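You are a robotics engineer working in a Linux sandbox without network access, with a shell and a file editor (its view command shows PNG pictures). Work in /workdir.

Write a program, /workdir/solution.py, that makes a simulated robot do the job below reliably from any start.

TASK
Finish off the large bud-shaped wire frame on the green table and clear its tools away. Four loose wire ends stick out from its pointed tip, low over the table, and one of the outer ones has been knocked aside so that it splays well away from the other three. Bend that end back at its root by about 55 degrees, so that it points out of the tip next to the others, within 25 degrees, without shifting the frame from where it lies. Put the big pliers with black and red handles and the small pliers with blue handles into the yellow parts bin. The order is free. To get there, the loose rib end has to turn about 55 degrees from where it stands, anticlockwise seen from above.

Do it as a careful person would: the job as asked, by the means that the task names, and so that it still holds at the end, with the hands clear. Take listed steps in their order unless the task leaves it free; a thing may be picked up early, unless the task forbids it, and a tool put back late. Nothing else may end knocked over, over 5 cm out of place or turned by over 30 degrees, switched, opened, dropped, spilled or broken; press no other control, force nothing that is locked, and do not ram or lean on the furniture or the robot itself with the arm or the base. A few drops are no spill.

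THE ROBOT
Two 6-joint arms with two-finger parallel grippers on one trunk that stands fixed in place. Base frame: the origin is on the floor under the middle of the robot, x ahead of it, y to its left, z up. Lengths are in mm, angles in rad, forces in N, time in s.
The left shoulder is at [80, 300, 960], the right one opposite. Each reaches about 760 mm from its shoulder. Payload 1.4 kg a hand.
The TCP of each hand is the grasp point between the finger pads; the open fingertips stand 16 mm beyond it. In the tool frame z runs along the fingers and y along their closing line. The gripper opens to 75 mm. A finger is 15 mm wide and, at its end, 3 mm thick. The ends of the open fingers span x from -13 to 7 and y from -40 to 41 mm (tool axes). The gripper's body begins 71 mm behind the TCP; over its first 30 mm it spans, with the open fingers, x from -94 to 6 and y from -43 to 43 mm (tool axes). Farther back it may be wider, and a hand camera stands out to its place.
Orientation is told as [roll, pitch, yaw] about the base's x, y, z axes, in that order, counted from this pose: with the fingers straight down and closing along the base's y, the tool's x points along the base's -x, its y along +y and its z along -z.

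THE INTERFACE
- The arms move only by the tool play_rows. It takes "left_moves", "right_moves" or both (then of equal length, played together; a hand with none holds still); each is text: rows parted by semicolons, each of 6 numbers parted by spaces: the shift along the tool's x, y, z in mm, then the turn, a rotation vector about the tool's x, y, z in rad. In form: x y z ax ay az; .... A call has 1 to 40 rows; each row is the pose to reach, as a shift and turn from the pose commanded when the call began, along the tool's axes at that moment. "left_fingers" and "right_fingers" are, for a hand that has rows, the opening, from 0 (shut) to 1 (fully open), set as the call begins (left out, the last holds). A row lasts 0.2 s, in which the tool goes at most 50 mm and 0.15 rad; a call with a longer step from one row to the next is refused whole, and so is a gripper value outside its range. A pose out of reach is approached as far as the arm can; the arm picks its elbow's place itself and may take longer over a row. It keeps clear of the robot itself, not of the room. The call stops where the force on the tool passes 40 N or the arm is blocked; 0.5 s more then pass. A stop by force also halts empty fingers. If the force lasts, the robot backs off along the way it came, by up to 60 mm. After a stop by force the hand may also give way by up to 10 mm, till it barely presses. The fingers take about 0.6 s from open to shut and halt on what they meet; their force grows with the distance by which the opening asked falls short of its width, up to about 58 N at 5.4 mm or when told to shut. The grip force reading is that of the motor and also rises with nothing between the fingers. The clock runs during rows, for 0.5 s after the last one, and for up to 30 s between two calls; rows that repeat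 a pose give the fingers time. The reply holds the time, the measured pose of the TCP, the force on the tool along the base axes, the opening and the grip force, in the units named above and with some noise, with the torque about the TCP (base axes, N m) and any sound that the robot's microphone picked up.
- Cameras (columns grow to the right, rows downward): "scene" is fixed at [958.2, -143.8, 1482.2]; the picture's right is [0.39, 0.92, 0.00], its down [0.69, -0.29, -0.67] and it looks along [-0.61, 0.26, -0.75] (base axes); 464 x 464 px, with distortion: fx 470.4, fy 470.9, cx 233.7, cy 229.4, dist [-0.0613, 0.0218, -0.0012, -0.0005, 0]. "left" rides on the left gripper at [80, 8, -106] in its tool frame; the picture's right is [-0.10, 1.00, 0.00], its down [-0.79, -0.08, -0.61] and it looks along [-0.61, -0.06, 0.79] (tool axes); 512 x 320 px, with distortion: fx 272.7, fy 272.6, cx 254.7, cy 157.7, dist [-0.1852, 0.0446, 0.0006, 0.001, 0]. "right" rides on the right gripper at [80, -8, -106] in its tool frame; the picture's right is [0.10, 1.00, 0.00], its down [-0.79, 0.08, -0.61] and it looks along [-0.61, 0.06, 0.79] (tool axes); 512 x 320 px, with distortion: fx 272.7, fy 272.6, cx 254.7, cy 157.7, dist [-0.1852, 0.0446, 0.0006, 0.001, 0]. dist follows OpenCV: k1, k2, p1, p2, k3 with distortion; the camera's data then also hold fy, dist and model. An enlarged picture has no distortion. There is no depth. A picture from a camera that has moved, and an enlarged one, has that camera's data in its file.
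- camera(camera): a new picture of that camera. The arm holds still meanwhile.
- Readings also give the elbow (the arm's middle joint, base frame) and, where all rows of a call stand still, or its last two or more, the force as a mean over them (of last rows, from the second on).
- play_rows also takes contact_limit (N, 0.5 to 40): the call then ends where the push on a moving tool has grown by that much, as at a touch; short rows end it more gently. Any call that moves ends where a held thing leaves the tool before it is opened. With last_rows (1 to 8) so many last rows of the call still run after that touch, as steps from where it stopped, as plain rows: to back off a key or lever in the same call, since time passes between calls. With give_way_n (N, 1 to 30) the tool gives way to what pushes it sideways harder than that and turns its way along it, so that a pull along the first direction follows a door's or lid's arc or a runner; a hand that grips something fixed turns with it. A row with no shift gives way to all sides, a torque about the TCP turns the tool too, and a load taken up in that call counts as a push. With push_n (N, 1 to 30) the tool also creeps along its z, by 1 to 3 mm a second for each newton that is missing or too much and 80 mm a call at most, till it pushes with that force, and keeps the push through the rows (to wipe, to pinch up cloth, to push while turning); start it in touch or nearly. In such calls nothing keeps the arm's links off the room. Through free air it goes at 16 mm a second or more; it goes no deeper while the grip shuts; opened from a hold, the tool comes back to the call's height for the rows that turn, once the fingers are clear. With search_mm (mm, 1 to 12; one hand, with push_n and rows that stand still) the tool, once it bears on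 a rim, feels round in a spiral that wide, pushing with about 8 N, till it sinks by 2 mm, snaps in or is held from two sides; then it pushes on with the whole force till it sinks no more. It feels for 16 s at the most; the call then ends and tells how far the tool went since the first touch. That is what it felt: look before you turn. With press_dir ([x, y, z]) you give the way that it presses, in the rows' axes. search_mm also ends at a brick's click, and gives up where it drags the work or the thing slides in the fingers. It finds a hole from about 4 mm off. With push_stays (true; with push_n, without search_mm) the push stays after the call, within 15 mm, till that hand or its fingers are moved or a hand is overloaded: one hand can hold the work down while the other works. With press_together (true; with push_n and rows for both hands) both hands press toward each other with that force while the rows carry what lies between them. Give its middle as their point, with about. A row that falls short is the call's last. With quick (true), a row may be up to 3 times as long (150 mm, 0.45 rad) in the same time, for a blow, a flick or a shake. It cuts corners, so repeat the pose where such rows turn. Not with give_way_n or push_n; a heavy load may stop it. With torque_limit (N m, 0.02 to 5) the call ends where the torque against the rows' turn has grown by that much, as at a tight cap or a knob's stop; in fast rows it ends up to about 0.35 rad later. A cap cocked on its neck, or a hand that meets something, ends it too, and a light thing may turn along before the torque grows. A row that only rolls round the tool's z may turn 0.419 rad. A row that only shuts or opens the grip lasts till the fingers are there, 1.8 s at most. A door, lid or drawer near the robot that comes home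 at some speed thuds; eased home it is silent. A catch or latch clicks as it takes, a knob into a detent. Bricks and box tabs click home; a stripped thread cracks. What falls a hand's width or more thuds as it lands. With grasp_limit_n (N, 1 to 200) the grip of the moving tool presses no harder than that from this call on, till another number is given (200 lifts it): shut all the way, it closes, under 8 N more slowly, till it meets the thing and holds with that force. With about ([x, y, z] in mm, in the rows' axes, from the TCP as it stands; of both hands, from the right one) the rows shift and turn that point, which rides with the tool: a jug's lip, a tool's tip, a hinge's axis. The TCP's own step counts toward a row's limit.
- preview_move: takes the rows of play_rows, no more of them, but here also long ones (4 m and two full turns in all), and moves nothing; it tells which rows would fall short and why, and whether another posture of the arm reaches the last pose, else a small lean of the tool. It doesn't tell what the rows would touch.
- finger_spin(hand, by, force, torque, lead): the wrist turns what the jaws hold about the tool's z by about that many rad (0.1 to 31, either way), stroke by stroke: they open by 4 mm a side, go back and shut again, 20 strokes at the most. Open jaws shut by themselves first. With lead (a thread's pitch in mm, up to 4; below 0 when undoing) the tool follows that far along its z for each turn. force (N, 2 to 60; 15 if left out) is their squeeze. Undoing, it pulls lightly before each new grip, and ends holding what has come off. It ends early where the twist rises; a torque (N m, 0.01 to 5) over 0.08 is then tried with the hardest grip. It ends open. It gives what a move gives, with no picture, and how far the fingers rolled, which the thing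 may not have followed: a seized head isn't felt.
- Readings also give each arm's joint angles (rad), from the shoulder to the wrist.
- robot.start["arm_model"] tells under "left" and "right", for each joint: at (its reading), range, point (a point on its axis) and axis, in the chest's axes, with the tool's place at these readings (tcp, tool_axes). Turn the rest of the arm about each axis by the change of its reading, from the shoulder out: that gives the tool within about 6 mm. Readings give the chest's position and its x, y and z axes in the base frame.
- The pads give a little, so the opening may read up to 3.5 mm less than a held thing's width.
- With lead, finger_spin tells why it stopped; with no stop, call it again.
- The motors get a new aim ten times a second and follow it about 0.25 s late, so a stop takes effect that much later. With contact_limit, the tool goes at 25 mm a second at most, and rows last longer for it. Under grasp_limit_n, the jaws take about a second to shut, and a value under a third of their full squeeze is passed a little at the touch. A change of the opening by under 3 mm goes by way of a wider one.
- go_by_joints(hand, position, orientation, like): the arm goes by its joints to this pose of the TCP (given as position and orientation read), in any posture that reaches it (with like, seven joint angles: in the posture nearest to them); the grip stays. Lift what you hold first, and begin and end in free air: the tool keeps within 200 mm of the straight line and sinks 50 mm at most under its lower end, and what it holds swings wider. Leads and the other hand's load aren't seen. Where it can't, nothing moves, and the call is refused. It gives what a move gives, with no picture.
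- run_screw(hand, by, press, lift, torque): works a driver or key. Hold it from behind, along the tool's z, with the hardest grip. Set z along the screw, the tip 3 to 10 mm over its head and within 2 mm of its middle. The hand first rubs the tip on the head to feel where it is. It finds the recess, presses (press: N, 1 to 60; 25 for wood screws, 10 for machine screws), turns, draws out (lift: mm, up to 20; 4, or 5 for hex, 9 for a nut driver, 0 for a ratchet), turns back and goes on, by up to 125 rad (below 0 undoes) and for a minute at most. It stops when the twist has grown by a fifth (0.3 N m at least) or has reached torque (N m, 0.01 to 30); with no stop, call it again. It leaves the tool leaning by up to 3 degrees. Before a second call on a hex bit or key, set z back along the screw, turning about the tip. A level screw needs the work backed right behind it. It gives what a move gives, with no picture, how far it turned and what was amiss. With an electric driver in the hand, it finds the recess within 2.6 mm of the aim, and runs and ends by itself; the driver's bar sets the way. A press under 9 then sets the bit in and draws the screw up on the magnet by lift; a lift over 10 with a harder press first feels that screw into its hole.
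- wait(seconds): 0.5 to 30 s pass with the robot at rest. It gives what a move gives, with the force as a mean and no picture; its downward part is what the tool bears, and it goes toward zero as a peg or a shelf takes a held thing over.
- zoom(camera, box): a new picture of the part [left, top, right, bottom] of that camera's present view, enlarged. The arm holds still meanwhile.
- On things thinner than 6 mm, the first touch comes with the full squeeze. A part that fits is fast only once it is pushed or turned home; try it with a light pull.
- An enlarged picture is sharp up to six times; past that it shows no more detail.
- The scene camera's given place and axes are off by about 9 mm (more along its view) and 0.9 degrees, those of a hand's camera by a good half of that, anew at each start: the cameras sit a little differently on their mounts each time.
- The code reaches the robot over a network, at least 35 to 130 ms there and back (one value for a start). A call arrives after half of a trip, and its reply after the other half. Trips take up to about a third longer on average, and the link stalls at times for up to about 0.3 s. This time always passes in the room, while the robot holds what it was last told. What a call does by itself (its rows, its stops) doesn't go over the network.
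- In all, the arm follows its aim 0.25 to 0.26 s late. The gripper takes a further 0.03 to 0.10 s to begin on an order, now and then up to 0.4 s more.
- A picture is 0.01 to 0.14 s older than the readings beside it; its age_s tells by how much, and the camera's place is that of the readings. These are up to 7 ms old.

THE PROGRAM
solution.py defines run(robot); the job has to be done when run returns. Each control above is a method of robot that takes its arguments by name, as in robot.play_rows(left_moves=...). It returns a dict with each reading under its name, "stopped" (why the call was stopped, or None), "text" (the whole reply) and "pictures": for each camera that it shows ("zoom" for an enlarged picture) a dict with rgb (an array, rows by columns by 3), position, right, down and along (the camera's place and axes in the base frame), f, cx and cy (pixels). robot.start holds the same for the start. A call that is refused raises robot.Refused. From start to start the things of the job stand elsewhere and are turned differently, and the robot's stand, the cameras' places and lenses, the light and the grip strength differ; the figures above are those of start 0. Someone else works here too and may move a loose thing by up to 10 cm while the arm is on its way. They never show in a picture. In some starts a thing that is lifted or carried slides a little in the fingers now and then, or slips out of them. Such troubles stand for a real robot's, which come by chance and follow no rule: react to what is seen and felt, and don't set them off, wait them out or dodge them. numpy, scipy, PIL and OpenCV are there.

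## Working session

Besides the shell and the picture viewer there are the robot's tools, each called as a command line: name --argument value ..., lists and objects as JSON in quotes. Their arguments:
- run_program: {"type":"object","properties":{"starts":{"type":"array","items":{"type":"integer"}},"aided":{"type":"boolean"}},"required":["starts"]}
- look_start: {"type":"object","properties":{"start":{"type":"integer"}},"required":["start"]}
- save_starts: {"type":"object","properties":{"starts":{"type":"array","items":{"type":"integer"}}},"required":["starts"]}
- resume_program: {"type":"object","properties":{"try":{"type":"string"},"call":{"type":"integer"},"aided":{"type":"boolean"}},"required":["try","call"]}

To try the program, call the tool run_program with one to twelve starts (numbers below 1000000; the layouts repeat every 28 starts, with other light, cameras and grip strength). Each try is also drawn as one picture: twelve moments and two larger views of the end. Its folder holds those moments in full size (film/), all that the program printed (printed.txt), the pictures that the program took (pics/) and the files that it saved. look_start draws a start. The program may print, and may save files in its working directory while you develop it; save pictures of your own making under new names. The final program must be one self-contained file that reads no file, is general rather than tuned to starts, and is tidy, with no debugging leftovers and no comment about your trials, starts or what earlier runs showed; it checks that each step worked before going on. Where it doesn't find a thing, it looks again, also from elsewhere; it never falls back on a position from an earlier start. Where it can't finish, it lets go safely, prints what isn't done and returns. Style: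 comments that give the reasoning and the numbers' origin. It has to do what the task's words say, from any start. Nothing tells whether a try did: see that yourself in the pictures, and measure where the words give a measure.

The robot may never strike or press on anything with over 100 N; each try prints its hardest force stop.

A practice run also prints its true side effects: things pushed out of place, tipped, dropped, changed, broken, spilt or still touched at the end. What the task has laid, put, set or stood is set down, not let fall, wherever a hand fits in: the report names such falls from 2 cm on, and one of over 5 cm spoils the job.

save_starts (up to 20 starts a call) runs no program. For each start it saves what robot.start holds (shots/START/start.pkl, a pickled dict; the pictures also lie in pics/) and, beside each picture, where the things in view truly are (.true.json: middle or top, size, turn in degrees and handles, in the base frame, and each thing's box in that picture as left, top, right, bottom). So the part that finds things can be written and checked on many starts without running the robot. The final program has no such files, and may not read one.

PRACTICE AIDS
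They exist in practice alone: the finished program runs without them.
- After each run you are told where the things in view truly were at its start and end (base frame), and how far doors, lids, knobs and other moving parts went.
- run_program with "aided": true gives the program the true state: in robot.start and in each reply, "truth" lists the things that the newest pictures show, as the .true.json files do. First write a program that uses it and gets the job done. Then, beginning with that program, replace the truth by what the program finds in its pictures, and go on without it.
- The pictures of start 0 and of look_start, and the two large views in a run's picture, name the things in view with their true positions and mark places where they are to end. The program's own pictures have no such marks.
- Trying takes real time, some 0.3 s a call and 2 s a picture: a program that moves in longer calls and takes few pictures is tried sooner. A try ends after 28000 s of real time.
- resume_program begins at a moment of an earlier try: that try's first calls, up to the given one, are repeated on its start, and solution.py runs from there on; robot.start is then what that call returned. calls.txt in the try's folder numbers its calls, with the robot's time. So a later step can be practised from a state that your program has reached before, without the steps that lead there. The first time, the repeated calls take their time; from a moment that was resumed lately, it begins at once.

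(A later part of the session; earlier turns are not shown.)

```bash
cd /workdir/dev; ls; wc -l src/*.py; cat build.sh; cat src/j_stow.py src/k_run.py
```

```text
P1.npy
P2.npy
P3.npy
P4.npy
P5.npy
Pall.npy
build.sh
cands.pkl
e1.py
e2.py
e3.py
errfit.py
fake.py
h_bend_old.py
handshape.py
lib0.py
lines.pkl
load.py
mont.py
montage.py
reach.py
rec1.py
rec10.py
rec11.py
rec12.py
rec13.py
rec2.py
rec3.py
rec4.py
rec5.py
rec6.py
rec7.py
rec8.py
rec9.py
src
src_old
src_v2
t.py
t_bend.py
t_bend2.py
t_bend3.py
t_bend4.py
t_bend5.py
t_bin.py
t_bn.py
t_bn2.py
t_ctl.py
t_f.py
t_f2.py
t_fb.py
t_fb2.py
t_fg.py
t_fg2.py
t_fi.py
t_fp.py
t_fr.py
t_fr2.py
t_fr3.py
t_fr4.py
t_ih.py
t_kin.py
t_lay.py
t_lim.py
t_log.py
t_o.py
t_ov.py
t_pin.py
t_pl.py
t_plan.py
t_pp.py
t_pt.py
t_scene.py
t_sf.py
t_sh.py
t_tab.py
t_v.py
tab.py
tab2.py
tab3.py
tips1.py
v1.py
votes.npz
wm.py
x1.py
x10.py
x11.py
x2.py
x3.py
x4.py
x5.py
x6.py
x7.py
x8.py
x9.py
xlib.py
  158 src/a_base.py
   63 src/b_model.py
  121 src/c_frame.py
  138 src/d_arm.py
   98 src/e_room.py
  222 src/f_move.py
  223 src/g_see.py
  222 src/g_things.py
  242 src/h_bend.py
  155 src/i_plan.py
  241 src/j_stow.py
   96 src/k_run.py
 1979 total
#!/bin/bash
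cd /workdir/dev; cat src/*.py $1 > ../solution.py; python3 -m py_compile ../solution.py && wc -l ../solution.py


# ---------------------------------------------------------------- putting the pliers away

def places_to_look(hint):
    """Twice where a thing is thought to be, then all over the near side of the table."""
    places = grid([400], [150, 400, -100, 550, -300], [TABLE])
    return [(place, 1) for place in places] if hint is None else [(hint[:3, 3], 2)] + places_to_look(None)


def scan(eyes, hint, dip):
    """Yields the colours of ever new views, each from the hand that is nearer to the place."""
    for place, count in places_to_look(hint):
        eye = min(eyes, key=lambda eye: np.linalg.norm(place - eye.arm.base))
        for _ in eye.stands(place, (330, 420), 45, dip, count):
            eye.study(carry(eye.room.frame, WIRE), 0.5)
            yield eye.look()
        eye.arm.park()


class Stower:
    """Puts one pair of pliers into the bin. Things may be moved at any time and the pliers may
    slide in the fingers, so every approach ends with a fresh look."""

    def __init__(self, eyes, pliers):
        self.eyes, self.pliers, self.room = eyes, pliers, eyes[0].room
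        self.eye = self.arm = None  # of the hand at work
        self.grip = None  # that hand in the pliers' axes, while it holds them
        self.home = None  # where it took them from

    def inside_bin(self, lies):
        ends = inside_of(self.room.bin, carry(lies, grid([-60, 60], [0], [0])))
        return (np.abs(ends) < BIN_SIZE * [1, 1, 0.6]).all()

    def see_pliers(self, colours, least):
        """Right fits score 1.3 and more on whole pliers, wrong ones 0.7 at most."""
        pliers, room = self.pliers, self.room
        fits = [pliers.find(colours)]
        if pliers.pose is not None:
            near = lying(*pliers.pose[:2, 3], heading(pliers.pose), TABLE + pliers.rest)
            fits.append(pliers.fit(colours, near, [0, 0, 0.2], [25, 25, 14]))
            if self.inside_bin(pliers.pose):
                # There they may lie aslant, and on the other pair, which spoils their outline.
                found, spread, score = pliers.fit(colours, pliers.pose, [0.4, 0.2, 0.2], [25, 30, 20])
                fits.append((found, spread, score + 0.3))
        found, _, score = max(fits, key=lambda fit: fit[2])
        print("see %.2f" % score, (found - (0 if pliers.pose is None else pliers.pose))[:3, 3].round(), end=" ")  # DBG
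        if score < least:
            return False
        pliers.pose = found
        pliers.seen_at.append(found[:3, 3])
        pliers.stowed = self.inside_bin(found)
        print(found[:3, 3].round(), end=" ")  # DBG
        mandrel = find_mandrel(colours)
        if mandrel is not None:
            room.mandrel = mandrel
        return True

    def locate(self):
        """From above all low things, as they may not be where they were."""
        self.room.floor = TABLE + BIN_SIZE[2]
        if not any(self.see_pliers(colours, 1.05) for colours in scan(self.eyes, self.pliers.pose, 1.0)):
            raise Trouble(f"the {self.pliers.name} can't be found")
        self.room.floor = TABLE

    def plan(self, relays):
        """The hand, its grip, and a spot to lay the pliers down on first, or None. That is worth
        its price of 8 where no hand has room both at the pliers and in the bin."""
        pliers = self.pliers
        plans = []
        for eye in self.eyes:
            grip, price = plan_stowing(eye.arm, pliers, pliers.pose)[0]
            plans.append((price, eye, grip, None))
        if min(plan[0] for plan in plans) > 9 + 10 * relays:
            eye = min(self.eyes, key=lambda eye: apart(pliers.pose, pose(eye.arm.base)))
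            for next_eye in self.eyes:
                for next_grip, later in plan_stowing(next_eye.arm, pliers, None):
                    if later < 10:
                        grip, spot, price = plan_relay(eye.arm, pliers, next_eye.arm, next_grip)
                        plans.append((price + later + 8 + 10 * relays, eye, grip, spot))
        price, *plan = min(plans, key=lambda plan: plan[0])
        print("\nplans", [(round(p[0], 1), p[1].arm.name[0], p[3] is not None) for p in plans])  # DBG
        if price > 80:
            raise Trouble(f"no hand has room to move the {pliers.name}")
        return plan

    def pick(self, grip):
        """Whether the pliers are in the hand; if not, it is clear of them again."""
        arm, pliers = self.arm, self.pliers
        planned = self.home = pliers.pose
        hover = approach(planned @ grip)[3]
        opening = float(opening_for(grip))
        arm.grip(opening, grasp_limit_n=200)
        arm.go(hover, 25)
        for stage in 3, 2:
            arm.settle(approach(pliers.pose @ grip)[stage], 4)
            seen = self.see_pliers(self.eye.look(), 0.85)
            moved = np.linalg.norm(twist_between(planned, pliers.pose) * np.repeat([100, 1], 3))
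            if not seen or moved > 25:
                arm.glide(hover)
                return False
        _, above, behind, _ = approach(pliers.pose @ grip)
        arm.settle(above)
        gone = arm.lower(45)
        print("\npick gone", gone, state(arm.robot))  # DBG
        # The handles are 19 mm high at most: a touch within the first 14 of 26 mm is on them.
        if gone is not None and gone > 14:
            self.home = lying(*pliers.pose[:2, 3], heading(pliers.pose), TABLE + pliers.rest)
            arm.grip(0)
            print("width", arm.reading("grip_width"), arm.reading("grasp_force"))  # DBG
            # One handle is 15 mm wide and both are about 52, on the big pair.
            if 0.55 < arm.reading("grip_width") / pliers.scale / (52 if opening == OPEN else 15) < 1.35:
                self.take_up(grip)
                self.move(arm.glide(above, pose(10 * Z) @ behind, step=10))
                self.see_in_hand(self.eye.look())
                return True
            arm.grip(opening)
        arm.glide(above, hover, step=10)
        return False

    def take_up(self, grip):
        centres, radii = self.pliers.balls(0.0)
        self.grip = grip
        self.arm.load = np.c_[inside_of(grip, centres), radii, 0 * radii]

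    def move(self, stopped):
        if stopped:
            raise Trouble(f"the {self.arm.name} hand was stopped: {stopped}")

    def holds(self):
        return self.grip is not None and self.arm.reading("grip_width") > 5

    def see_in_hand(self, colours):
        """They may have slid along the pads, or swung about the line between them."""
        pliers, hand = self.pliers, self.arm.pose
        near = hand @ np.linalg.inv(self.grip)
        found, _, score = pliers.fit(colours, near, [0.1, 0.4, 0.12], [25, 5, 12])
        print("in hand %.2f" % score, (twist_between(np.eye(4), np.linalg.inv(near) @ found) * np.repeat([57.3, 1], 3)).round(1), self.arm.reading("grip_width"), state(self.arm.robot))  # DBG
        if not self.holds():
            raise Trouble(f"the {pliers.name} slipped out of the hand")
        if score > 0.7:
            self.take_up(np.linalg.inv(found) @ hand)

    def let_go(self, *way_out):
        """Open by 8 mm a side, as there may be no more room, and leave."""
        arm, pliers = self.arm, self.pliers
        pliers.pose = arm.pose @ np.linalg.inv(self.grip)
        arm.grip(min(arm.reading("grip_width") + 18, OPEN))
        self.grip, arm.load = None, arm.load[:0]
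        self.move(arm.glide(*way_out, step=10))

    def lay_down(self, spot):
        arm = self.arm
        goal = spot @ self.grip
        _, above, behind, _ = approach(goal)
        arm.go(pose(10 * Z) @ behind, 20)
        arm.settle(above, 4)
        gone = arm.lower(60)
        print("\nlaid", gone, state(arm.robot))  # DBG
        self.let_go(*approach(arm.pose)[1:])

    def set_in_bin(self):
        """Whether the pliers were set down in the bin; if not, they are still in the hand."""
        arm, pliers, room = self.arm, self.pliers, self.room
        for _ in range(5):
            end, price = plan_placing(arm, pliers, self.grip)
            print("placing", round(price, 1), end[:3, 3].round())  # DBG
            if price > 40:
                return False
            planned = room.bin @ pose(OVER_BIN[0]) @ end @ self.grip
            arm.go(planned, 25)
            arm.settle(planned, 4)
            colours = self.eye.look()
            self.see_in_hand(colours)
            if not see_bin(room, colours):
                return False
            way = room.bin @ pose(OVER_BIN) @ end @ self.grip
            print("hover", (twist_between(planned, way[0]) * np.repeat([57.3, 1], 3)).round(1), "believed", (np.linalg.inv(room.bin) @ arm.pose @ np.linalg.inv(self.grip))[:3, 3].round(1))  # DBG
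            if np.linalg.norm(twist_between(planned, way[0]) * np.repeat([150, 1], 3)) > 22:
                continue
            if self.descend(way):
                self.let_go(*way[-2::-1])
                return True
            self.move(arm.glide(*(at for at in way[::-1] if at[2, 3] > arm.pose[2, 3] - 5), step=10))
        return False

    def descend(self, way):
        """In short moves, so that landing on a rim is felt before it presses. Whether the pliers
        then bear on the floor, or on the other pair, which is 19 mm thick."""
        arm = self.arm
        arm.settle(way[0])
        for a, b in zip(way[:3], way[1:4]):
            for goal in steps_between(a, b, 20):
                self.move(arm.glide(goal, step=6))
                print("  d", twist_between(arm.pose, goal)[3:].round().astype(int), end="")  # DBG
                if arm.pose[2, 3] - goal[2, 3] > 8:
                    return False
        arm.lower(60)
        print("\nabove the floor", (arm.pose - way[-1])[:3, 3].round(1), state(arm.robot))  # DBG
        return arm.pose[2, 3] - way[-1][2, 3] < 30

    def stow(self):
        pliers, room = self.pliers, self.room
        room.target, relays = pliers, 0
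        self.locate()
        for _ in range(8):
            if pliers.stowed:
                return
            self.eye, grip, spot = self.plan(relays)
            self.arm = self.eye.arm
            for arm in set(room.arms) - {self.arm}:
                arm.park()
            if self.pick(grip):
                if spot is not None or not self.set_in_bin():
                    self.lay_down(self.home if spot is None else spot)
                    relays += 1
                self.arm.grip(OPEN)
            if not self.see_pliers(self.eye.look(), 0.95):
                self.locate()
        if not pliers.stowed:
            raise Trouble(f"the {pliers.name} are still outside the bin")

    def make_safe(self):
        """After trouble: pliers that are still held go back on the table."""
        if self.holds():
            try:
                self.lay_down(self.home)
            except Trouble:
                if self.holds():
                    self.arm.lower(300)
                    self.let_go(pose(100 * Z) @ self.arm.pose)
        elif self.grip is not None:
            self.pliers.pose = self.arm.pose @ np.linalg.inv(self.grip)
            self.grip, self.arm.load = None, self.arm.load[:0]


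def see_bin(room, colours):
    found = find_bin(colours, room.bin)
    if found:
        room.move_bin(found[0])
    return found


# ---------------------------------------------------------------- the whole job

class Job:
    def __init__(self, robot):
        self.robot, self.room = robot, Room()
        self.eyes = [Eye(Arm(robot, name, self.room)) for name in ("left", "right")]
        # The big pair's grips are red for their first 33 mm, the small pair's blue all along.
        self.room.pliers = [Pliers("big pliers", 1.0, "red", -5), Pliers("blue pliers", 0.8, "blue", -110)]
        self.stowers = [Stower(self.eyes, pliers) for pliers in self.room.pliers]

    def survey(self):
        """Find the frame from the scene camera, with the arms elsewhere if they hide it, and get
        a first idea of the rest."""
        room = self.room
        for radius, swing, height in (None,) * 3, (330, 0.3, 1000), (230, -0.6, 1060), (250, 0.5, 1100):
            for arm in room.arms if radius else []:
                axes = turn(Z, swing * arm.side)
                arm.glide(pose([*(arm.base + radius * axes[:, 0])[:2], height], axes @ turn(Y, np.pi)))
            wide = self.robot.camera(camera="scene")["pictures"]["scene"]
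            found = find_frame(self.robot, wide)
            if found:
                break
        else:
            raise Trouble("the wire frame can't be found")
        room.frame, correction = found
        for arm in room.arms:
            arm.misreading = Misreading(arm.base)  # it is told relative to the frame
        view = View(wide)
        view.pose = correction @ view.pose
        colours = Colours(view)
        see_bin(room, colours)
        mandrel = find_mandrel(colours)
        if mandrel is not None:
            room.mandrel = mandrel
        for pliers in room.pliers:
            found, _, score = pliers.find(colours)
            if score > (0.6 if pliers.pose is None else 0.9) and not pliers.stowed:
                pliers.pose = found
                pliers.seen_at += [found[:3, 3]] if score > 0.9 else []
        print("\nsurvey", room.frame[:2, 3].round(), [None if T is None else (T[:2, 3].round().tolist(), round(np.degrees(heading(T)))) for T in (room.bin, room.mandrel, *(p.pose for p in room.pliers))])  # DBG

    def get_ready(self):
        """Survey the table, set both arms right, and look at the bin till its front is known."""
        room = self.room
        room.floor = TABLE + BIN_SIZE[2]
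        self.survey()
        for eye in self.eyes:
            eye.calibrate()
            eye.arm.park()
        if not any(found and found[1] for found in (see_bin(room, c) for c in scan(self.eyes, room.bin, 0.7))):
            raise Trouble("the parts bin can't be found")
        for arm in room.arms:
            arm.park()
        room.floor = TABLE

    def bend(self):
        left, right = self.eyes
        self.room.target = None
        left.arm.park()
        Bender(right).bend(Holder(left))

    def clear_hands(self):
        for stower in self.stowers:
            stower.make_safe()
        for arm in self.room.arms:
            arm.leave_frame()
            if self.room.frame is not None:
                arm.park()


def run(robot):
    job = Job(robot)
    steps = [(f"The {stower.pliers.name} are not in the bin", stower.stow) for stower in job.stowers]
    steps.append(("The wire end is not bent back", job.bend))
    steps = steps[STEPS]  # DBG
    ready = False
    for failure, step in steps:
        for _ in range(4):
            try:
                if not ready:
                    job.get_ready()
                step()
                ready = True
            except (Trouble, robot.Refused) as trouble:
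                print(f"Trouble: {trouble}.")
                ready = False
            try:
                job.clear_hands()
            except (Trouble, robot.Refused) as trouble:
                print(f"Trouble: {trouble}.")
            if ready:
                break
        else:
            print(f"NOT DONE: {failure}.")
```

```bash
cd /workdir/dev; cat src/a_base.py src/i_plan.py src/g_things.py
```

```text
import cv2
import numpy as np
from scipy import ndimage
from scipy.linalg import block_diag
from scipy.optimize import least_squares, minimize
from scipy.sparse.csgraph import dijkstra
from scipy.spatial import ConvexHull, cKDTree
from scipy.spatial.transform import Rotation

TABLE = 720.0  # height of the table's top; lengths are in mm, in the base frame
X, Y, Z = np.eye(3)
DICE = np.random.default_rng(0)


class Trouble(Exception):
    """A step that could not be done."""


# ---------------------------------------------------------------- geometry

def rot(vector):
    matrices = Rotation.from_rotvec(np.reshape(vector, (-1, 3))).as_matrix()
    return matrices.reshape(*np.shape(vector), 3)


def rotvec(matrix):
    return Rotation.from_matrix(matrix.reshape(-1, 3, 3)).as_rotvec().reshape(matrix.shape[:-1])


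def turn(axis, angle):
    return rot(np.multiply.outer(angle, axis))


def unit(v):
    return v / np.linalg.norm(v, axis=-1, keepdims=True)


def dot(a, b):
    return (a * b).sum(-1)


def pose(place, axes=np.eye(3)):
    """4 x 4 poses from places and axes; either may be an array of many."""
    place, axes = np.asarray(place, float), np.asarray(axes, float)
    T = np.zeros(np.broadcast_shapes(place.shape[:-1], axes.shape[:-2]) + (4, 4))
    T[..., :3, :3], T[..., :3, 3], T[..., 3, 3] = axes, place, 1
    return T


def lying(x, y, yaw, z=TABLE):
    return pose(np.stack(np.broadcast_arrays(x, y, z), -1), turn(Z, yaw))


def heading(T):
    return np.arctan2(T[..., 1, 0], T[..., 0, 0])


def carry(T, points):
    """Points given in the axes of T, in the base frame."""
    return points @ np.swapaxes(T[..., :3, :3], -1, -2) + T[..., None, :3, 3]


def nudged(T, twist):
    """T turned about its own origin by twist[:3] and shifted by twist[3:] (base axes)."""
    return pose(T[..., :3, 3] + twist[..., 3:], rot(twist[..., :3]) @ T[..., :3, :3])


def twist_between(A, B):
    """The twist that nudges A onto B."""
    spin = rotvec(B[..., :3, :3] @ np.swapaxes(A[..., :3, :3], -1, -2))
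    return np.concatenate([spin, B[..., :3, 3] - A[..., :3, 3]], -1)


def apart(A, B):
    return np.linalg.norm((A - B)[..., :3, 3], axis=-1)


def along_line(corners, step):
    """Evenly spaced points on a polyline."""
    corners = np.asarray(corners, float)
    length = np.r_[0, np.cumsum(np.linalg.norm(np.diff(corners, axis=0), axis=1))]
    at = np.linspace(0, length[-1], int(np.ceil(length[-1] / step)) + 1)
    return np.stack([np.interp(at, length, column) for column in corners.T], 1)


def grid(*axes):
    return np.stack(np.meshgrid(*axes, indexing="ij"), -1).reshape(-1, len(axes))


def search(cost, low, high, count=3000, rounds=6):
    """The cheapest row between low and high, and its cost: random trials, then ever smaller
    changes to the best ones. cost takes many rows at once."""
    low, high = np.array([low, high], float)
    trials = DICE.uniform(low, high, (count, len(low)))
    for k in range(rounds + 1):
        costs = cost(trials)
        order = np.argsort(costs)[:20]
        kept = trials[order]
        changes = DICE.normal(0, 0.08 * 0.7 ** k, (15, *kept.shape)) * (high - low)
        trials = np.clip(np.vstack([kept, *(kept + changes)]), low, high)
    return kept[0], costs[order[0]]


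# ---------------------------------------------------------------- pictures

class View:
    """A picture as a pinhole camera; pose has the axes right, down and along."""

    def __init__(self, picture):
        self.rgb, self.f = picture["rgb"], picture["f"]
        self.centre = np.array([picture["cx"], picture["cy"]])
        axes = np.array([picture[k] for k in ("right", "down", "along")], float).T
        self.pose = pose(picture["position"], rot(rotvec(axes)))
        self.valid = np.ones(self.rgb.shape[:2], bool)
        if "dist" in picture:
            self.straighten(picture)

    def straighten(self, picture):
        """Take the lens' distortion out. Half as many pixels again keep thin wires sharp,
        and a canvas a fifth wider keeps the edges, which move outwards."""
        def matrix(fx, fy):
            return np.array([[fx, 0, self.centre[0]], [0, fy, self.centre[1]], [0, 0, 1]])
        lens = matrix(self.f, picture["fy"])
        size = (np.array(self.rgb.shape[1::-1]) * 1.8).astype(int)
        self.f, self.centre = 1.5 * self.f, size / 2
        maps = cv2.initUndistortRectifyMap(lens, np.asarray(picture["dist"], float), None,
                                           matrix(self.f, self.f), size, cv2.CV_32FC1)
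        self.valid = cv2.remap(self.valid.astype(np.uint8), *maps, cv2.INTER_NEAREST) > 0
        self.rgb = cv2.remap(self.rgb, *maps, cv2.INTER_CUBIC, borderMode=cv2.BORDER_REPLICATE)

    def project(self, points, camera=None):
        """Pixels and depths of points, for the view's own pose or a trial one."""
        camera = self.pose if camera is None else camera
        local = (points - camera[:3, 3]) @ camera[:3, :3]
        depth = local[..., 2]
        return local[..., :2] * (self.f / np.maximum(depth, 1))[..., None] + self.centre, depth

    def rays(self, pixels):
        """Directions through pixels, in the camera's axes, with a depth of 1."""
        flat = (np.asarray(pixels, float) - self.centre) / self.f
        return np.concatenate([flat, np.ones(flat.shape[:-1] + (1,))], -1)

    def on_plane(self, pixels, z):
        rays = self.rays(pixels) @ self.pose[:3, :3].T
        return self.pose[:3, 3] + rays * (z - self.pose[2, 3]) / np.minimum(rays[..., 2:], -1e-3)


def sample(image, pixels):
    """Values of an image at pixels, 0 outside it."""
    return ndimage.map_coordinates(image, np.moveaxis(pixels, -1, 0)[::-1], np.float32, order=1)


def disc(size):
    return cv2.getStructuringElement(cv2.MORPH_ELLIPSE, (size, size))


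def blur(image, sigma):
    return cv2.GaussianBlur(image.astype(np.float32), (0, 0), sigma)


# ---------------------------------------------------------------- planning the pliers' way

# The way down into the bin, in its axes and from the pliers' last place. The big pair has only
# 11 mm to spare in the bin's length, so it passes the high back wall well clear of it, and is
# brought up against that wall before it passes the low front.
OVER_BIN = np.array([(0, -25, 142), (0, -14, 108), (0, 5, 76), (0, 5, 36), (0, 0, 0)])
HOLD_LIMITS = np.array([[-1, 0, -0.6], [1, 1, 0.6]])  # see Hold
BIN_LIMITS = np.array([[-35, -30, 0, -0.5, -0.2, 0.03], [35, 30, 1, 0.5, 0.2, 0.35]])  # see in_bin
HOPELESS = 200  # the price from which a plan isn't worth checking further


class Hold:
    """A hold on one handle at its bow, or an array of them. There the pads bear along a line, and
    the hand is narrow; across both handles, the taper squeezes the pliers out of the fingers.
    A choice is the handle, the end that the camera is towards, and the hand's pitch."""

    def __init__(self, pliers, choices):
        handle, end, pitch = np.moveaxis(choices, -1, 0)
        self.pliers, self.choices, self.handle = pliers, choices, np.where(handle > 0, 1, -1)
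        self.opening = 40 * pliers.scale  # 10 mm or more on either side of each finger
        axes = turn(Z, np.pi * np.round(end)) @ turn(Y, np.pi + pitch)
        tips = np.multiply.outer(9 * np.abs(np.sin(pitch)) - pliers.rest, Z)
        self.hand = pose(tips - axes @ [-6, 0, 16], axes)  # fingertips level with the underside
        self.price = (pitch / 0.4) ** 2

    def grip(self, spread=0.0):
        """The hand in the pliers' axes."""
        return self.pliers.bow(self.handle, spread) @ self.hand


def short_of(value, wanted, scale):
    """A price that rises with the square of what is missing."""
    return (np.maximum(wanted - value, 0) / scale) ** 2


def summed(count, *parts):
    """The sum of prices for count choices. Each part is asked only about the choices that are
    still hopeful, which saves most of the work."""
    price, hopeful = np.zeros(count), np.ones(count, bool)
    for part in parts:
        price[~hopeful] += HOPELESS
        if hopeful.any():
            price[hopeful] += part(hopeful)
        hopeful = price < HOPELESS
    return price


def reach_price(arm, poses):
    """For runs of hand poses (first axis): joints near their limits."""
    reach = arm.reach(poses).min(0)
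    return short_of(reach, 0.25, 0.15) + (reach < 0.05) * HOPELESS * (1.05 - reach)


def room_price(arm, poses, opening, for_fingers, for_rest):
    """For runs of hand poses: less room than wanted for the fingers and for the rest of the arm.
    No room at all costs 80. The table doesn't count, as the fingers are to touch it."""
    centres, radii = arm.balls(poses, opening, loaded=False)
    wanted = np.where(radii < 2, for_fingers, for_rest)
    share = ((arm.room.distance(centres) - radii) / wanted).min((0, 2))
    price = short_of(share, 1, 0.25) + short_of(share, 0.4, 0.05)
    return np.minimum(price, 90 + 20 * np.abs(share))


def approach(hands):
    """From hand poses at the table straight up to over the handles, then back along the fingers."""
    return np.array([hands, *(pose(26 * Z) @ hands @ pose(-back * Z) for back in (0, 22, 65))])


def table_prices(arm, hands, opening):
    """The parts of the price for taking pliers from the table, or laying them there."""
    return (lambda k: reach_price(arm, approach(hands[k])[::3]),
            lambda k: room_price(arm, approach(hands[k])[[0, 1, 3]], opening, 24, 28))


def in_bin(hold, choices):
    """A choice is the place on the bin's floor, the end that the jaws point to, a slant to the
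    bin's length, a slope, and a lean that keeps the free handle uphill. Gives the pliers' poses
    in the bin's axes."""
    x, y, end, slant, slope, lean = np.moveaxis(choices, -1, 0)
    axes = turn(Z, np.pi * (np.round(end) - 0.5) + slant) @ turn(Y, slope)
    axes = axes @ turn(X, -hold.handle * lean)
    centres, radii = hold.pliers.balls(0.0)
    lowest = (axes[..., 2, :] @ centres.T - radii).min(-1)
    return pose(np.stack([x, y, BIN_FLOOR - lowest], -1), axes)


def bin_prices(arm, hold, grip, choices):
    """The parts of the price for setting the shut pliers down in the bin."""
    room, pliers = arm.room, hold.pliers
    ends = in_bin(hold, choices)
    run = room.bin @ pose(OVER_BIN)[:, None] @ ends

    def lying_well(k):
        centres, radii = pliers.balls(0.0)
        centres = carry(run[[1, 4]][:, k], centres) - 4 * room.bin[:3, 1]
        spare = (box_distance(centres, placed(room.bin, BIN_WALLS)) - radii).min((0, 2))
        price = short_of(spare, 6 if pliers.scale == 1 else 16, 2.5) + 100 * short_of(spare, 0, 10)
        return price + ((ends[k, 2, 3] - BIN_FLOOR - pliers.rest) / 8) ** 2
    return (lying_well, lambda k: reach_price(arm, (run @ grip)[[0, 4]][:, k]),
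            lambda k: room_price(arm, (run @ grip)[[1, 3, 4]][:, k], 25, 20, 20))


def plan_stowing(arm, pliers, anywhere):
    """For either handle and either end for the camera: a hold with which the pliers can be set in
    the bin, and its price. They are taken from where they lie, or from anywhere that suits."""
    def cost(choices):
        hold = Hold(pliers, choices[:, :3])
        parts = bin_prices(arm, hold, hold.grip(), choices[:, 3:])
        if not anywhere:
            reaching, roomy = table_prices(arm, pliers.pose @ hold.grip(pliers.spread), hold.opening)
            parts = reaching, *parts, roomy
        return hold.price + summed(len(choices), *parts)
    plans = []
    for kind in grid([-1, 1], [0, 1]):
        limits = np.c_[HOLD_LIMITS, BIN_LIMITS]
        limits[:, :2] = kind
        choice, price = search(cost, *limits, 5000, 7)
        plans.append((Hold(pliers, choice[:3]), price))
    return plans


def plan_placing(arm, hold, grip):
    """The pose in the bin's axes for pliers that are already held, and its price."""
    def cost(choices):
        return summed(len(choices), *bin_prices(arm, hold, grip, choices))
    choice, price = search(cost, *BIN_LIMITS, 8000, 8)
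    return in_bin(hold, choice), price


def plan_relay(arm, pliers, next_arm):
    """A hold, and a free spot on the table from which next_arm can take the pliers to the bin; and
    the price of it all."""
    room = arm.room
    holds, prices = zip(*plan_stowing(next_arm, pliers, True))
    next_grips, prices = np.array([hold.grip() for hold in holds]), np.array(prices)

    def cost(choices):
        hold, kind = Hold(pliers, choices[:, :3]), choices[:, 3].astype(int)
        spots = lying(*choices[:, 4:].T, TABLE + pliers.rest)

        def lying_well(k):
            centres, radii = pliers.balls(0.1)
            spare = (room.distance(carry(spots[k], centres)) - radii).min(1)
            beyond = room.beyond_table(carry(spots[k], grid([-60, 60], [0], [0]))).max(1)
            return short_of(spare, 25, 5) + short_of(-beyond, 0, 6)
        stages = ((arm, pliers.pose @ hold.grip(pliers.spread)), (arm, spots @ hold.grip()),
                  (next_arm, spots @ next_grips[kind]))
        reaching, roomy = zip(*(table_prices(*stage, hold.opening) for stage in stages))
        price = hold.price + prices[kind] + apart(spots, pliers.pose) / 200
        return price + summed(len(choices), lying_well, *reaching, *roomy)
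    limits = np.c_[HOLD_LIMITS, [[0, 220, -250, -4], [3.99, 620, 520, 4]]]
    choice, price = search(cost, *limits, 40000, 10)
    return Hold(pliers, choice[:3]), lying(*choice[4:], TABLE + pliers.rest), price


# ---------------------------------------------------------------- finding the loose things

def ramp(value, zero, one):
    return np.clip((value - zero) / (one - zero), 0, 1).astype(np.float32)


class Colours:
    """How well each pixel of a view matches each colour, from 0 to 1. Ratios of the channels
    hardly change with the light. Typical pixels: cloth 60 140 40, bin 200 160 45 (130 90 10 in
    its shade), wood 190 135 80, red grip 170 55 50, blue grip 45 80 150."""

    def __init__(self, view):
        self.view = view
        red, green, blue = np.moveaxis(blur(view.rgb, 0.8) + 3, -1, 0) * view.valid + 1e-3
        warm = ramp(blue / red, 0.75, 0.6) * ramp(red / green, 0.85, 1.0)
        hue = (green - blue) / np.maximum(red - blue, 1)  # 0 for red, 1 for yellow
        self.cloth = ramp(green / np.maximum(red, blue), 1.1, 1.35)
        self.yellow = warm * ramp(hue, 0.5, 0.6)
        self.wood = warm * ramp(hue, 0.3, 0.4) * ramp(hue, 0.72, 0.62)
        self.red = ramp(red / np.maximum(green, blue), 1.5, 2.0)
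        self.blue = ramp(blue / red, 1.4, 1.9) * ramp(blue / green, 1.1, 1.3)
        # Dark or vivid pixels may be a hand or pliers in front of what is sought.
        lit = ramp(green / np.percentile(green[view.valid], 90), 0.4, 0.6)
        self.pale = lit * (1 - np.maximum(self.red, self.blue))
        self.behind = np.maximum(self.cloth, 0.5 * self.pale)


def box_hits(poses, size, origin, rays):
    """For boxes that stand at these poses: which rays hit them, and where they enter and leave."""
    axes = poses[:, :3, :3].astype(np.float32)
    start = (origin - poses[:, None, :3, 3]).astype(np.float32) @ axes
    ways = rays.astype(np.float32) @ axes + 1e-9
    low, high = ((np.float32(size * corner) - start) / ways for corner in ([-1, -1, 0], 1))
    enter, leave = np.minimum(low, high).max(-1), np.maximum(low, high).min(-1)
    return enter < leave, start + enter[..., None] * ways, start + leave[..., None] * ways


def bin_cover(poses, origin, rays):
    """Which rays meet yellow: not those on the label, nor those that leave over the low front."""
    hit, enter, leave = box_hits(poses, BIN_SIZE, origin, rays)
    for (x, y, z), half, low, high in ((enter.T, 53, 30, 53), (leave.T, BIN_MOUTH, BIN_FRONT, 999)):
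        hit &= ~((y < 0.1 - BIN_SIZE[1]) & (np.abs(x) < half) & (low < z) & (z < high)).T
    return hit


def mandrel_cover(poses, origin, rays):
    return box_hits(poses, MANDREL_SIZE * [0.8, 0.8, 1], origin, rays)[0]


class Outline:
    """Pixels on both sides of the edge of a coloured patch, most of them close to it, to lay a
    solid's outline on."""

    def __init__(self, colours, colour, patch, cover):
        view, self.cover = colours.view, cover
        weights = np.where(patch, 1, -colours.behind * (colour < 0.5))
        apart = sum(ndimage.distance_transform_edt(side) for side in (patch, ~patch))
        chance = (np.abs(weights) / (apart + np.sqrt(patch.sum()) / 30) ** 2).ravel()
        chosen = DICE.choice(patch.size, 1200, p=chance / chance.sum())
        pixels = np.transpose(np.unravel_index(chosen, patch.shape)[::-1])
        self.origin, self.rays = view.pose[:3, 3], view.rays(pixels) @ view.pose[:3, :3].T
        self.wanted = patch.ravel()[chosen]

    def misfit(self, poses):
        """The share of pixels on the wrong side; for many poses at once, a fifth of them do."""
        few = slice(None, None, 5 if len(poses) > 1000 else 1)
        return (self.cover(poses, self.origin, self.rays[few]) != self.wanted[few]).mean(1)

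    def fit(self, near, reach, swivel):
        """The best pose within reach and swivel of near. Its height may be off by a little, as
        the camera's is; a step from near costs a little, which settles what the view leaves open."""
        def poses(steps):
            return near @ lying(*steps.T[:2], steps[:, 3], steps[:, 2])

        def cost(steps):
            return self.misfit(poses(steps)) + 1e-3 * np.abs(steps[:, :3]) @ [4 / reach, 4 / reach, 1]
        limits = np.array([reach, reach, 12, swivel])
        step = search(cost, -limits, limits, 4000, 10)[0]
        return poses(step[None])[0], self.misfit(poses(step[None]))[0]


def patches(colours, colour, size):
    """Patches of a colour that could be a solid of this size on the table, the largest first, each
    with a rough pose. Closing bridges the wires in front of it."""
    view = colours.view
    mask = cv2.morphologyEx((colour > 0.5).astype(np.uint8), cv2.MORPH_OPEN, disc(3))
    count, labels, stats, middles = cv2.connectedComponentsWithStats(mask)
    places = view.on_plane(middles, TABLE + size[2] / 2)
    scales = view.f / np.maximum(view.project(places)[1], 1)
    shares = stats[:, cv2.CC_STAT_AREA] / scales ** 2 / (2 * size[1] * size[2])
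    good = (shares > 0.03) & (np.abs(places[:, :2] - [500, 100]) < [400, 650]).all(1)
    good[0] = False
    for k in np.argsort(-shares * good)[:min(good.sum(), 3)]:
        if shares[k] > 0.15:
            parts = good & (np.linalg.norm(places - places[k], axis=1) < 1.5 * size[1])
            yield parts[labels], lying(*places[k, :2], 0)


def find_bin(colours, known=None):
    """The bin's pose and whether the view tells its two ends apart, or None. Where it doesn't,
    they stay as in the known pose. Right fits misplace 3 to 16 % of the outline's pixels."""
    for patch, rough in patches(colours, colours.yellow, BIN_SIZE):
        outline = Outline(colours, colours.yellow, patch, bin_cover)
        fits = [outline.fit(rough, 110, np.pi)]
        if known is not None:
            fits.append(outline.fit(known, 30, 0.15))
        best = min(fits, key=lambda fit: fit[1])[0]
        fits = [outline.fit(lying(*best[:2, 3], heading(best) + flip), 15, 0.1)
                for flip in (0, np.pi)]
        (found, misfit), (other, worse) = sorted(fits, key=lambda fit: fit[1])
        print("bin %.3f %.3f" % (misfit, worse), end=" ")  # DBG
        if misfit < 0.2:
            sure = worse - misfit > 0.03
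            turned = known is not None and found[:3, 1] @ known[:3, 1] < 0
            return (other if turned and not sure else found), sure
    return None


def find_mandrel(colours):
    for patch, rough in patches(colours, colours.wood, MANDREL_SIZE):
        found, misfit = Outline(colours, colours.wood, patch, mandrel_cover).fit(rough, 50, 0.8)
        print("mandrel %.3f" % misfit, end=" ")  # DBG
        if misfit < 0.2:
            return found
    return None


class Pliers:
    """A pair of pliers. Its axes sit half way along it, at half its thickness; x points to the
    jaws. Both pairs have the same outline, the blue one at 0.8 of the size."""

    # One half of the big pair from the jaw's tip to the handle's end, traced in pictures, as
    # balls: x, y, radius. The rivet is at x = 50 and the grips begin at x = 28.
    HALF = along_line([(101, 1, 3.5), (85, 5, 6.5), (65, 7, 8), (45, 6, 7.5), (33, 9.5, 4.5),
                       (26, 11.5, 7.5), (-7, 19, 7.5), (-30, 22.5, 7.5), (-50, 23, 7.5),
                       (-70, 22, 7.3), (-98, 18, 7)], 6)
    RIVET, WIDEST = 50 * X, 0.58  # they open by up to 32 degrees
    BOXES = np.array([[(-38, 0, 0), (67, 33, 9.5)], [(66, 0, 0), (39, 15, 9.5)]])

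    def __init__(self, name, scale, colour, coloured_to):
        self.name, self.scale, self.colour = name, scale, colour
        self.rest = 9.5 * scale  # height of its middle when it lies
        self.pose, self.spread = None, 0.05
        self.stowed, self.seen_at = False, []
        # A pattern of points and their weights for two maps, "not the ground" and the grips'
        # colour: for each, the mean over the pliers less the mean beside them.
        x, y, radius = self.HALF.T
        aside = np.multiply.outer([0, -0.55, 0.55, -1.45, 1.45], radius)
        points = np.stack([x + 0 * aside, y + aside], -1).reshape(-1, 2)
        on = np.repeat([True] * 3 + [False] * 2, len(x))
        kept = on | (points[:, 1] > 2)
        ends = grid([106.5, 108, 110], [0, 2, 4]), grid([-107, -108.5, -110], [15, 18, 21])
        points = np.vstack([points[kept], *ends])
        on = np.r_[on[kept], [False] * 18]
        coloured = on & (points[:, 0] < 26) & (points[:, 0] > coloured_to)
        plain = ~coloured & (~on | (points[:, 0] > -45))
        self.pattern = points
        self.weights = np.tile([on / on.sum() - ~on / (~on).sum(),
                                coloured / coloured.sum() - plain / plain.sum()], 2) / 2

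    def opened(self, half, spread):
        """Points of one half as those of both, with the pliers opened by spread (rad)."""
        ray = half[:, 0] - self.RIVET[0] + 1j * half[:, 1]
        ray = ray * np.exp(0.5j * np.multiply.outer(spread, np.sign(ray.real)))
        halves = [np.stack([ray.real, side * ray.imag, 0 * ray.real], -1) for side in (1, -1)]
        return self.scale * (self.RIVET + np.concatenate(halves, -2))

    def balls(self, spread):
        return self.opened(self.HALF[::-2], spread), self.scale * np.tile(self.HALF[::-2, 2], 2)

    def bow(self, side, spread):
        """Axes in the bow of the handle on that side (1 or -1; 0 is between the two)."""
        swung = pose(self.scale * self.RIVET, turn(Z, -side * spread / 2))
        return swung @ pose(self.scale * (np.multiply.outer(side, 22.7 * Y) - 86 * X))

    def maps(self, colours):
        grips = getattr(colours, self.colour)
        ground = np.maximum.reduce([colours.cloth, colours.yellow, colours.pale])
        return np.where(colours.view.valid, 0.5 - ground, 0), grips

    def fit(self, colours, near, swivels, reaches, side=0):
        """The best pose with a bow within these turns about, and shifts along, the axes of near;
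        its spread; and its score, which is 2 for a perfect match."""
        maps = self.maps(colours)
        limits = np.r_[swivels, reaches]

        def poses(steps):
            bows = near @ pose(steps[..., 3:6], rot(steps[..., :3]))
            return bows @ np.linalg.inv(self.bow(side, steps[..., 6]))

        def cost(steps):
            points = carry(poses(steps), self.opened(self.pattern, steps[:, 6]))
            pixels = colours.view.project(points)[0].astype(np.float32)
            score = sum(cv2.remap(image, pixels, None, cv2.INTER_LINEAR) @ weights
                        for image, weights in zip(maps, self.weights))
            return np.abs(steps[:, :6]) @ np.repeat([0.1, 0.001], 3) - score
        step, least = search(cost, np.r_[-limits, 0], np.r_[limits, self.WIDEST], 6000, 12)
        return poses(step), step[6], -least

    def find(self, colours):
        """Like fit, but anywhere on the table: the pattern slides over a map of it, at all
        headings and three spreads."""
        step, height = 3, TABLE + self.rest
        xs, ys = np.arange(150, 800, step), np.arange(-450, 800, step)
        places = grid(xs, ys, [height]).reshape(len(xs), len(ys), 3)
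        pixels = colours.view.project(places)[0].astype(np.float32)
        flats = [blur(cv2.remap(image, pixels, None, cv2.INTER_LINEAR), 0.8)
                 for image in self.maps(colours)]
        guesses = []
        for yaw, spread in grid(np.radians(np.arange(0, 360, 5)), [0.05, 0.28, 0.5]):
            points = self.opened(self.pattern, spread) @ turn(Z, yaw).T
            cells = np.round(points / step).astype(int) + 44
            score = 0
            for flat, weights in zip(flats, self.weights):
                kernel = np.zeros((89, 89), np.float32)
                np.add.at(kernel, (cells[:, 0], cells[:, 1]), weights)
                score = score + cv2.filter2D(flat, -1, kernel, borderType=cv2.BORDER_CONSTANT)
            guesses.append((score.max(), pose(places.reshape(-1, 3)[score.argmax()], turn(Z, yaw))))
        near = max(guesses, key=lambda guess: guess[0])[1]
        return self.fit(colours, near @ self.bow(0, 0), [0, 0, 0.12], [12, 12, 10])
```

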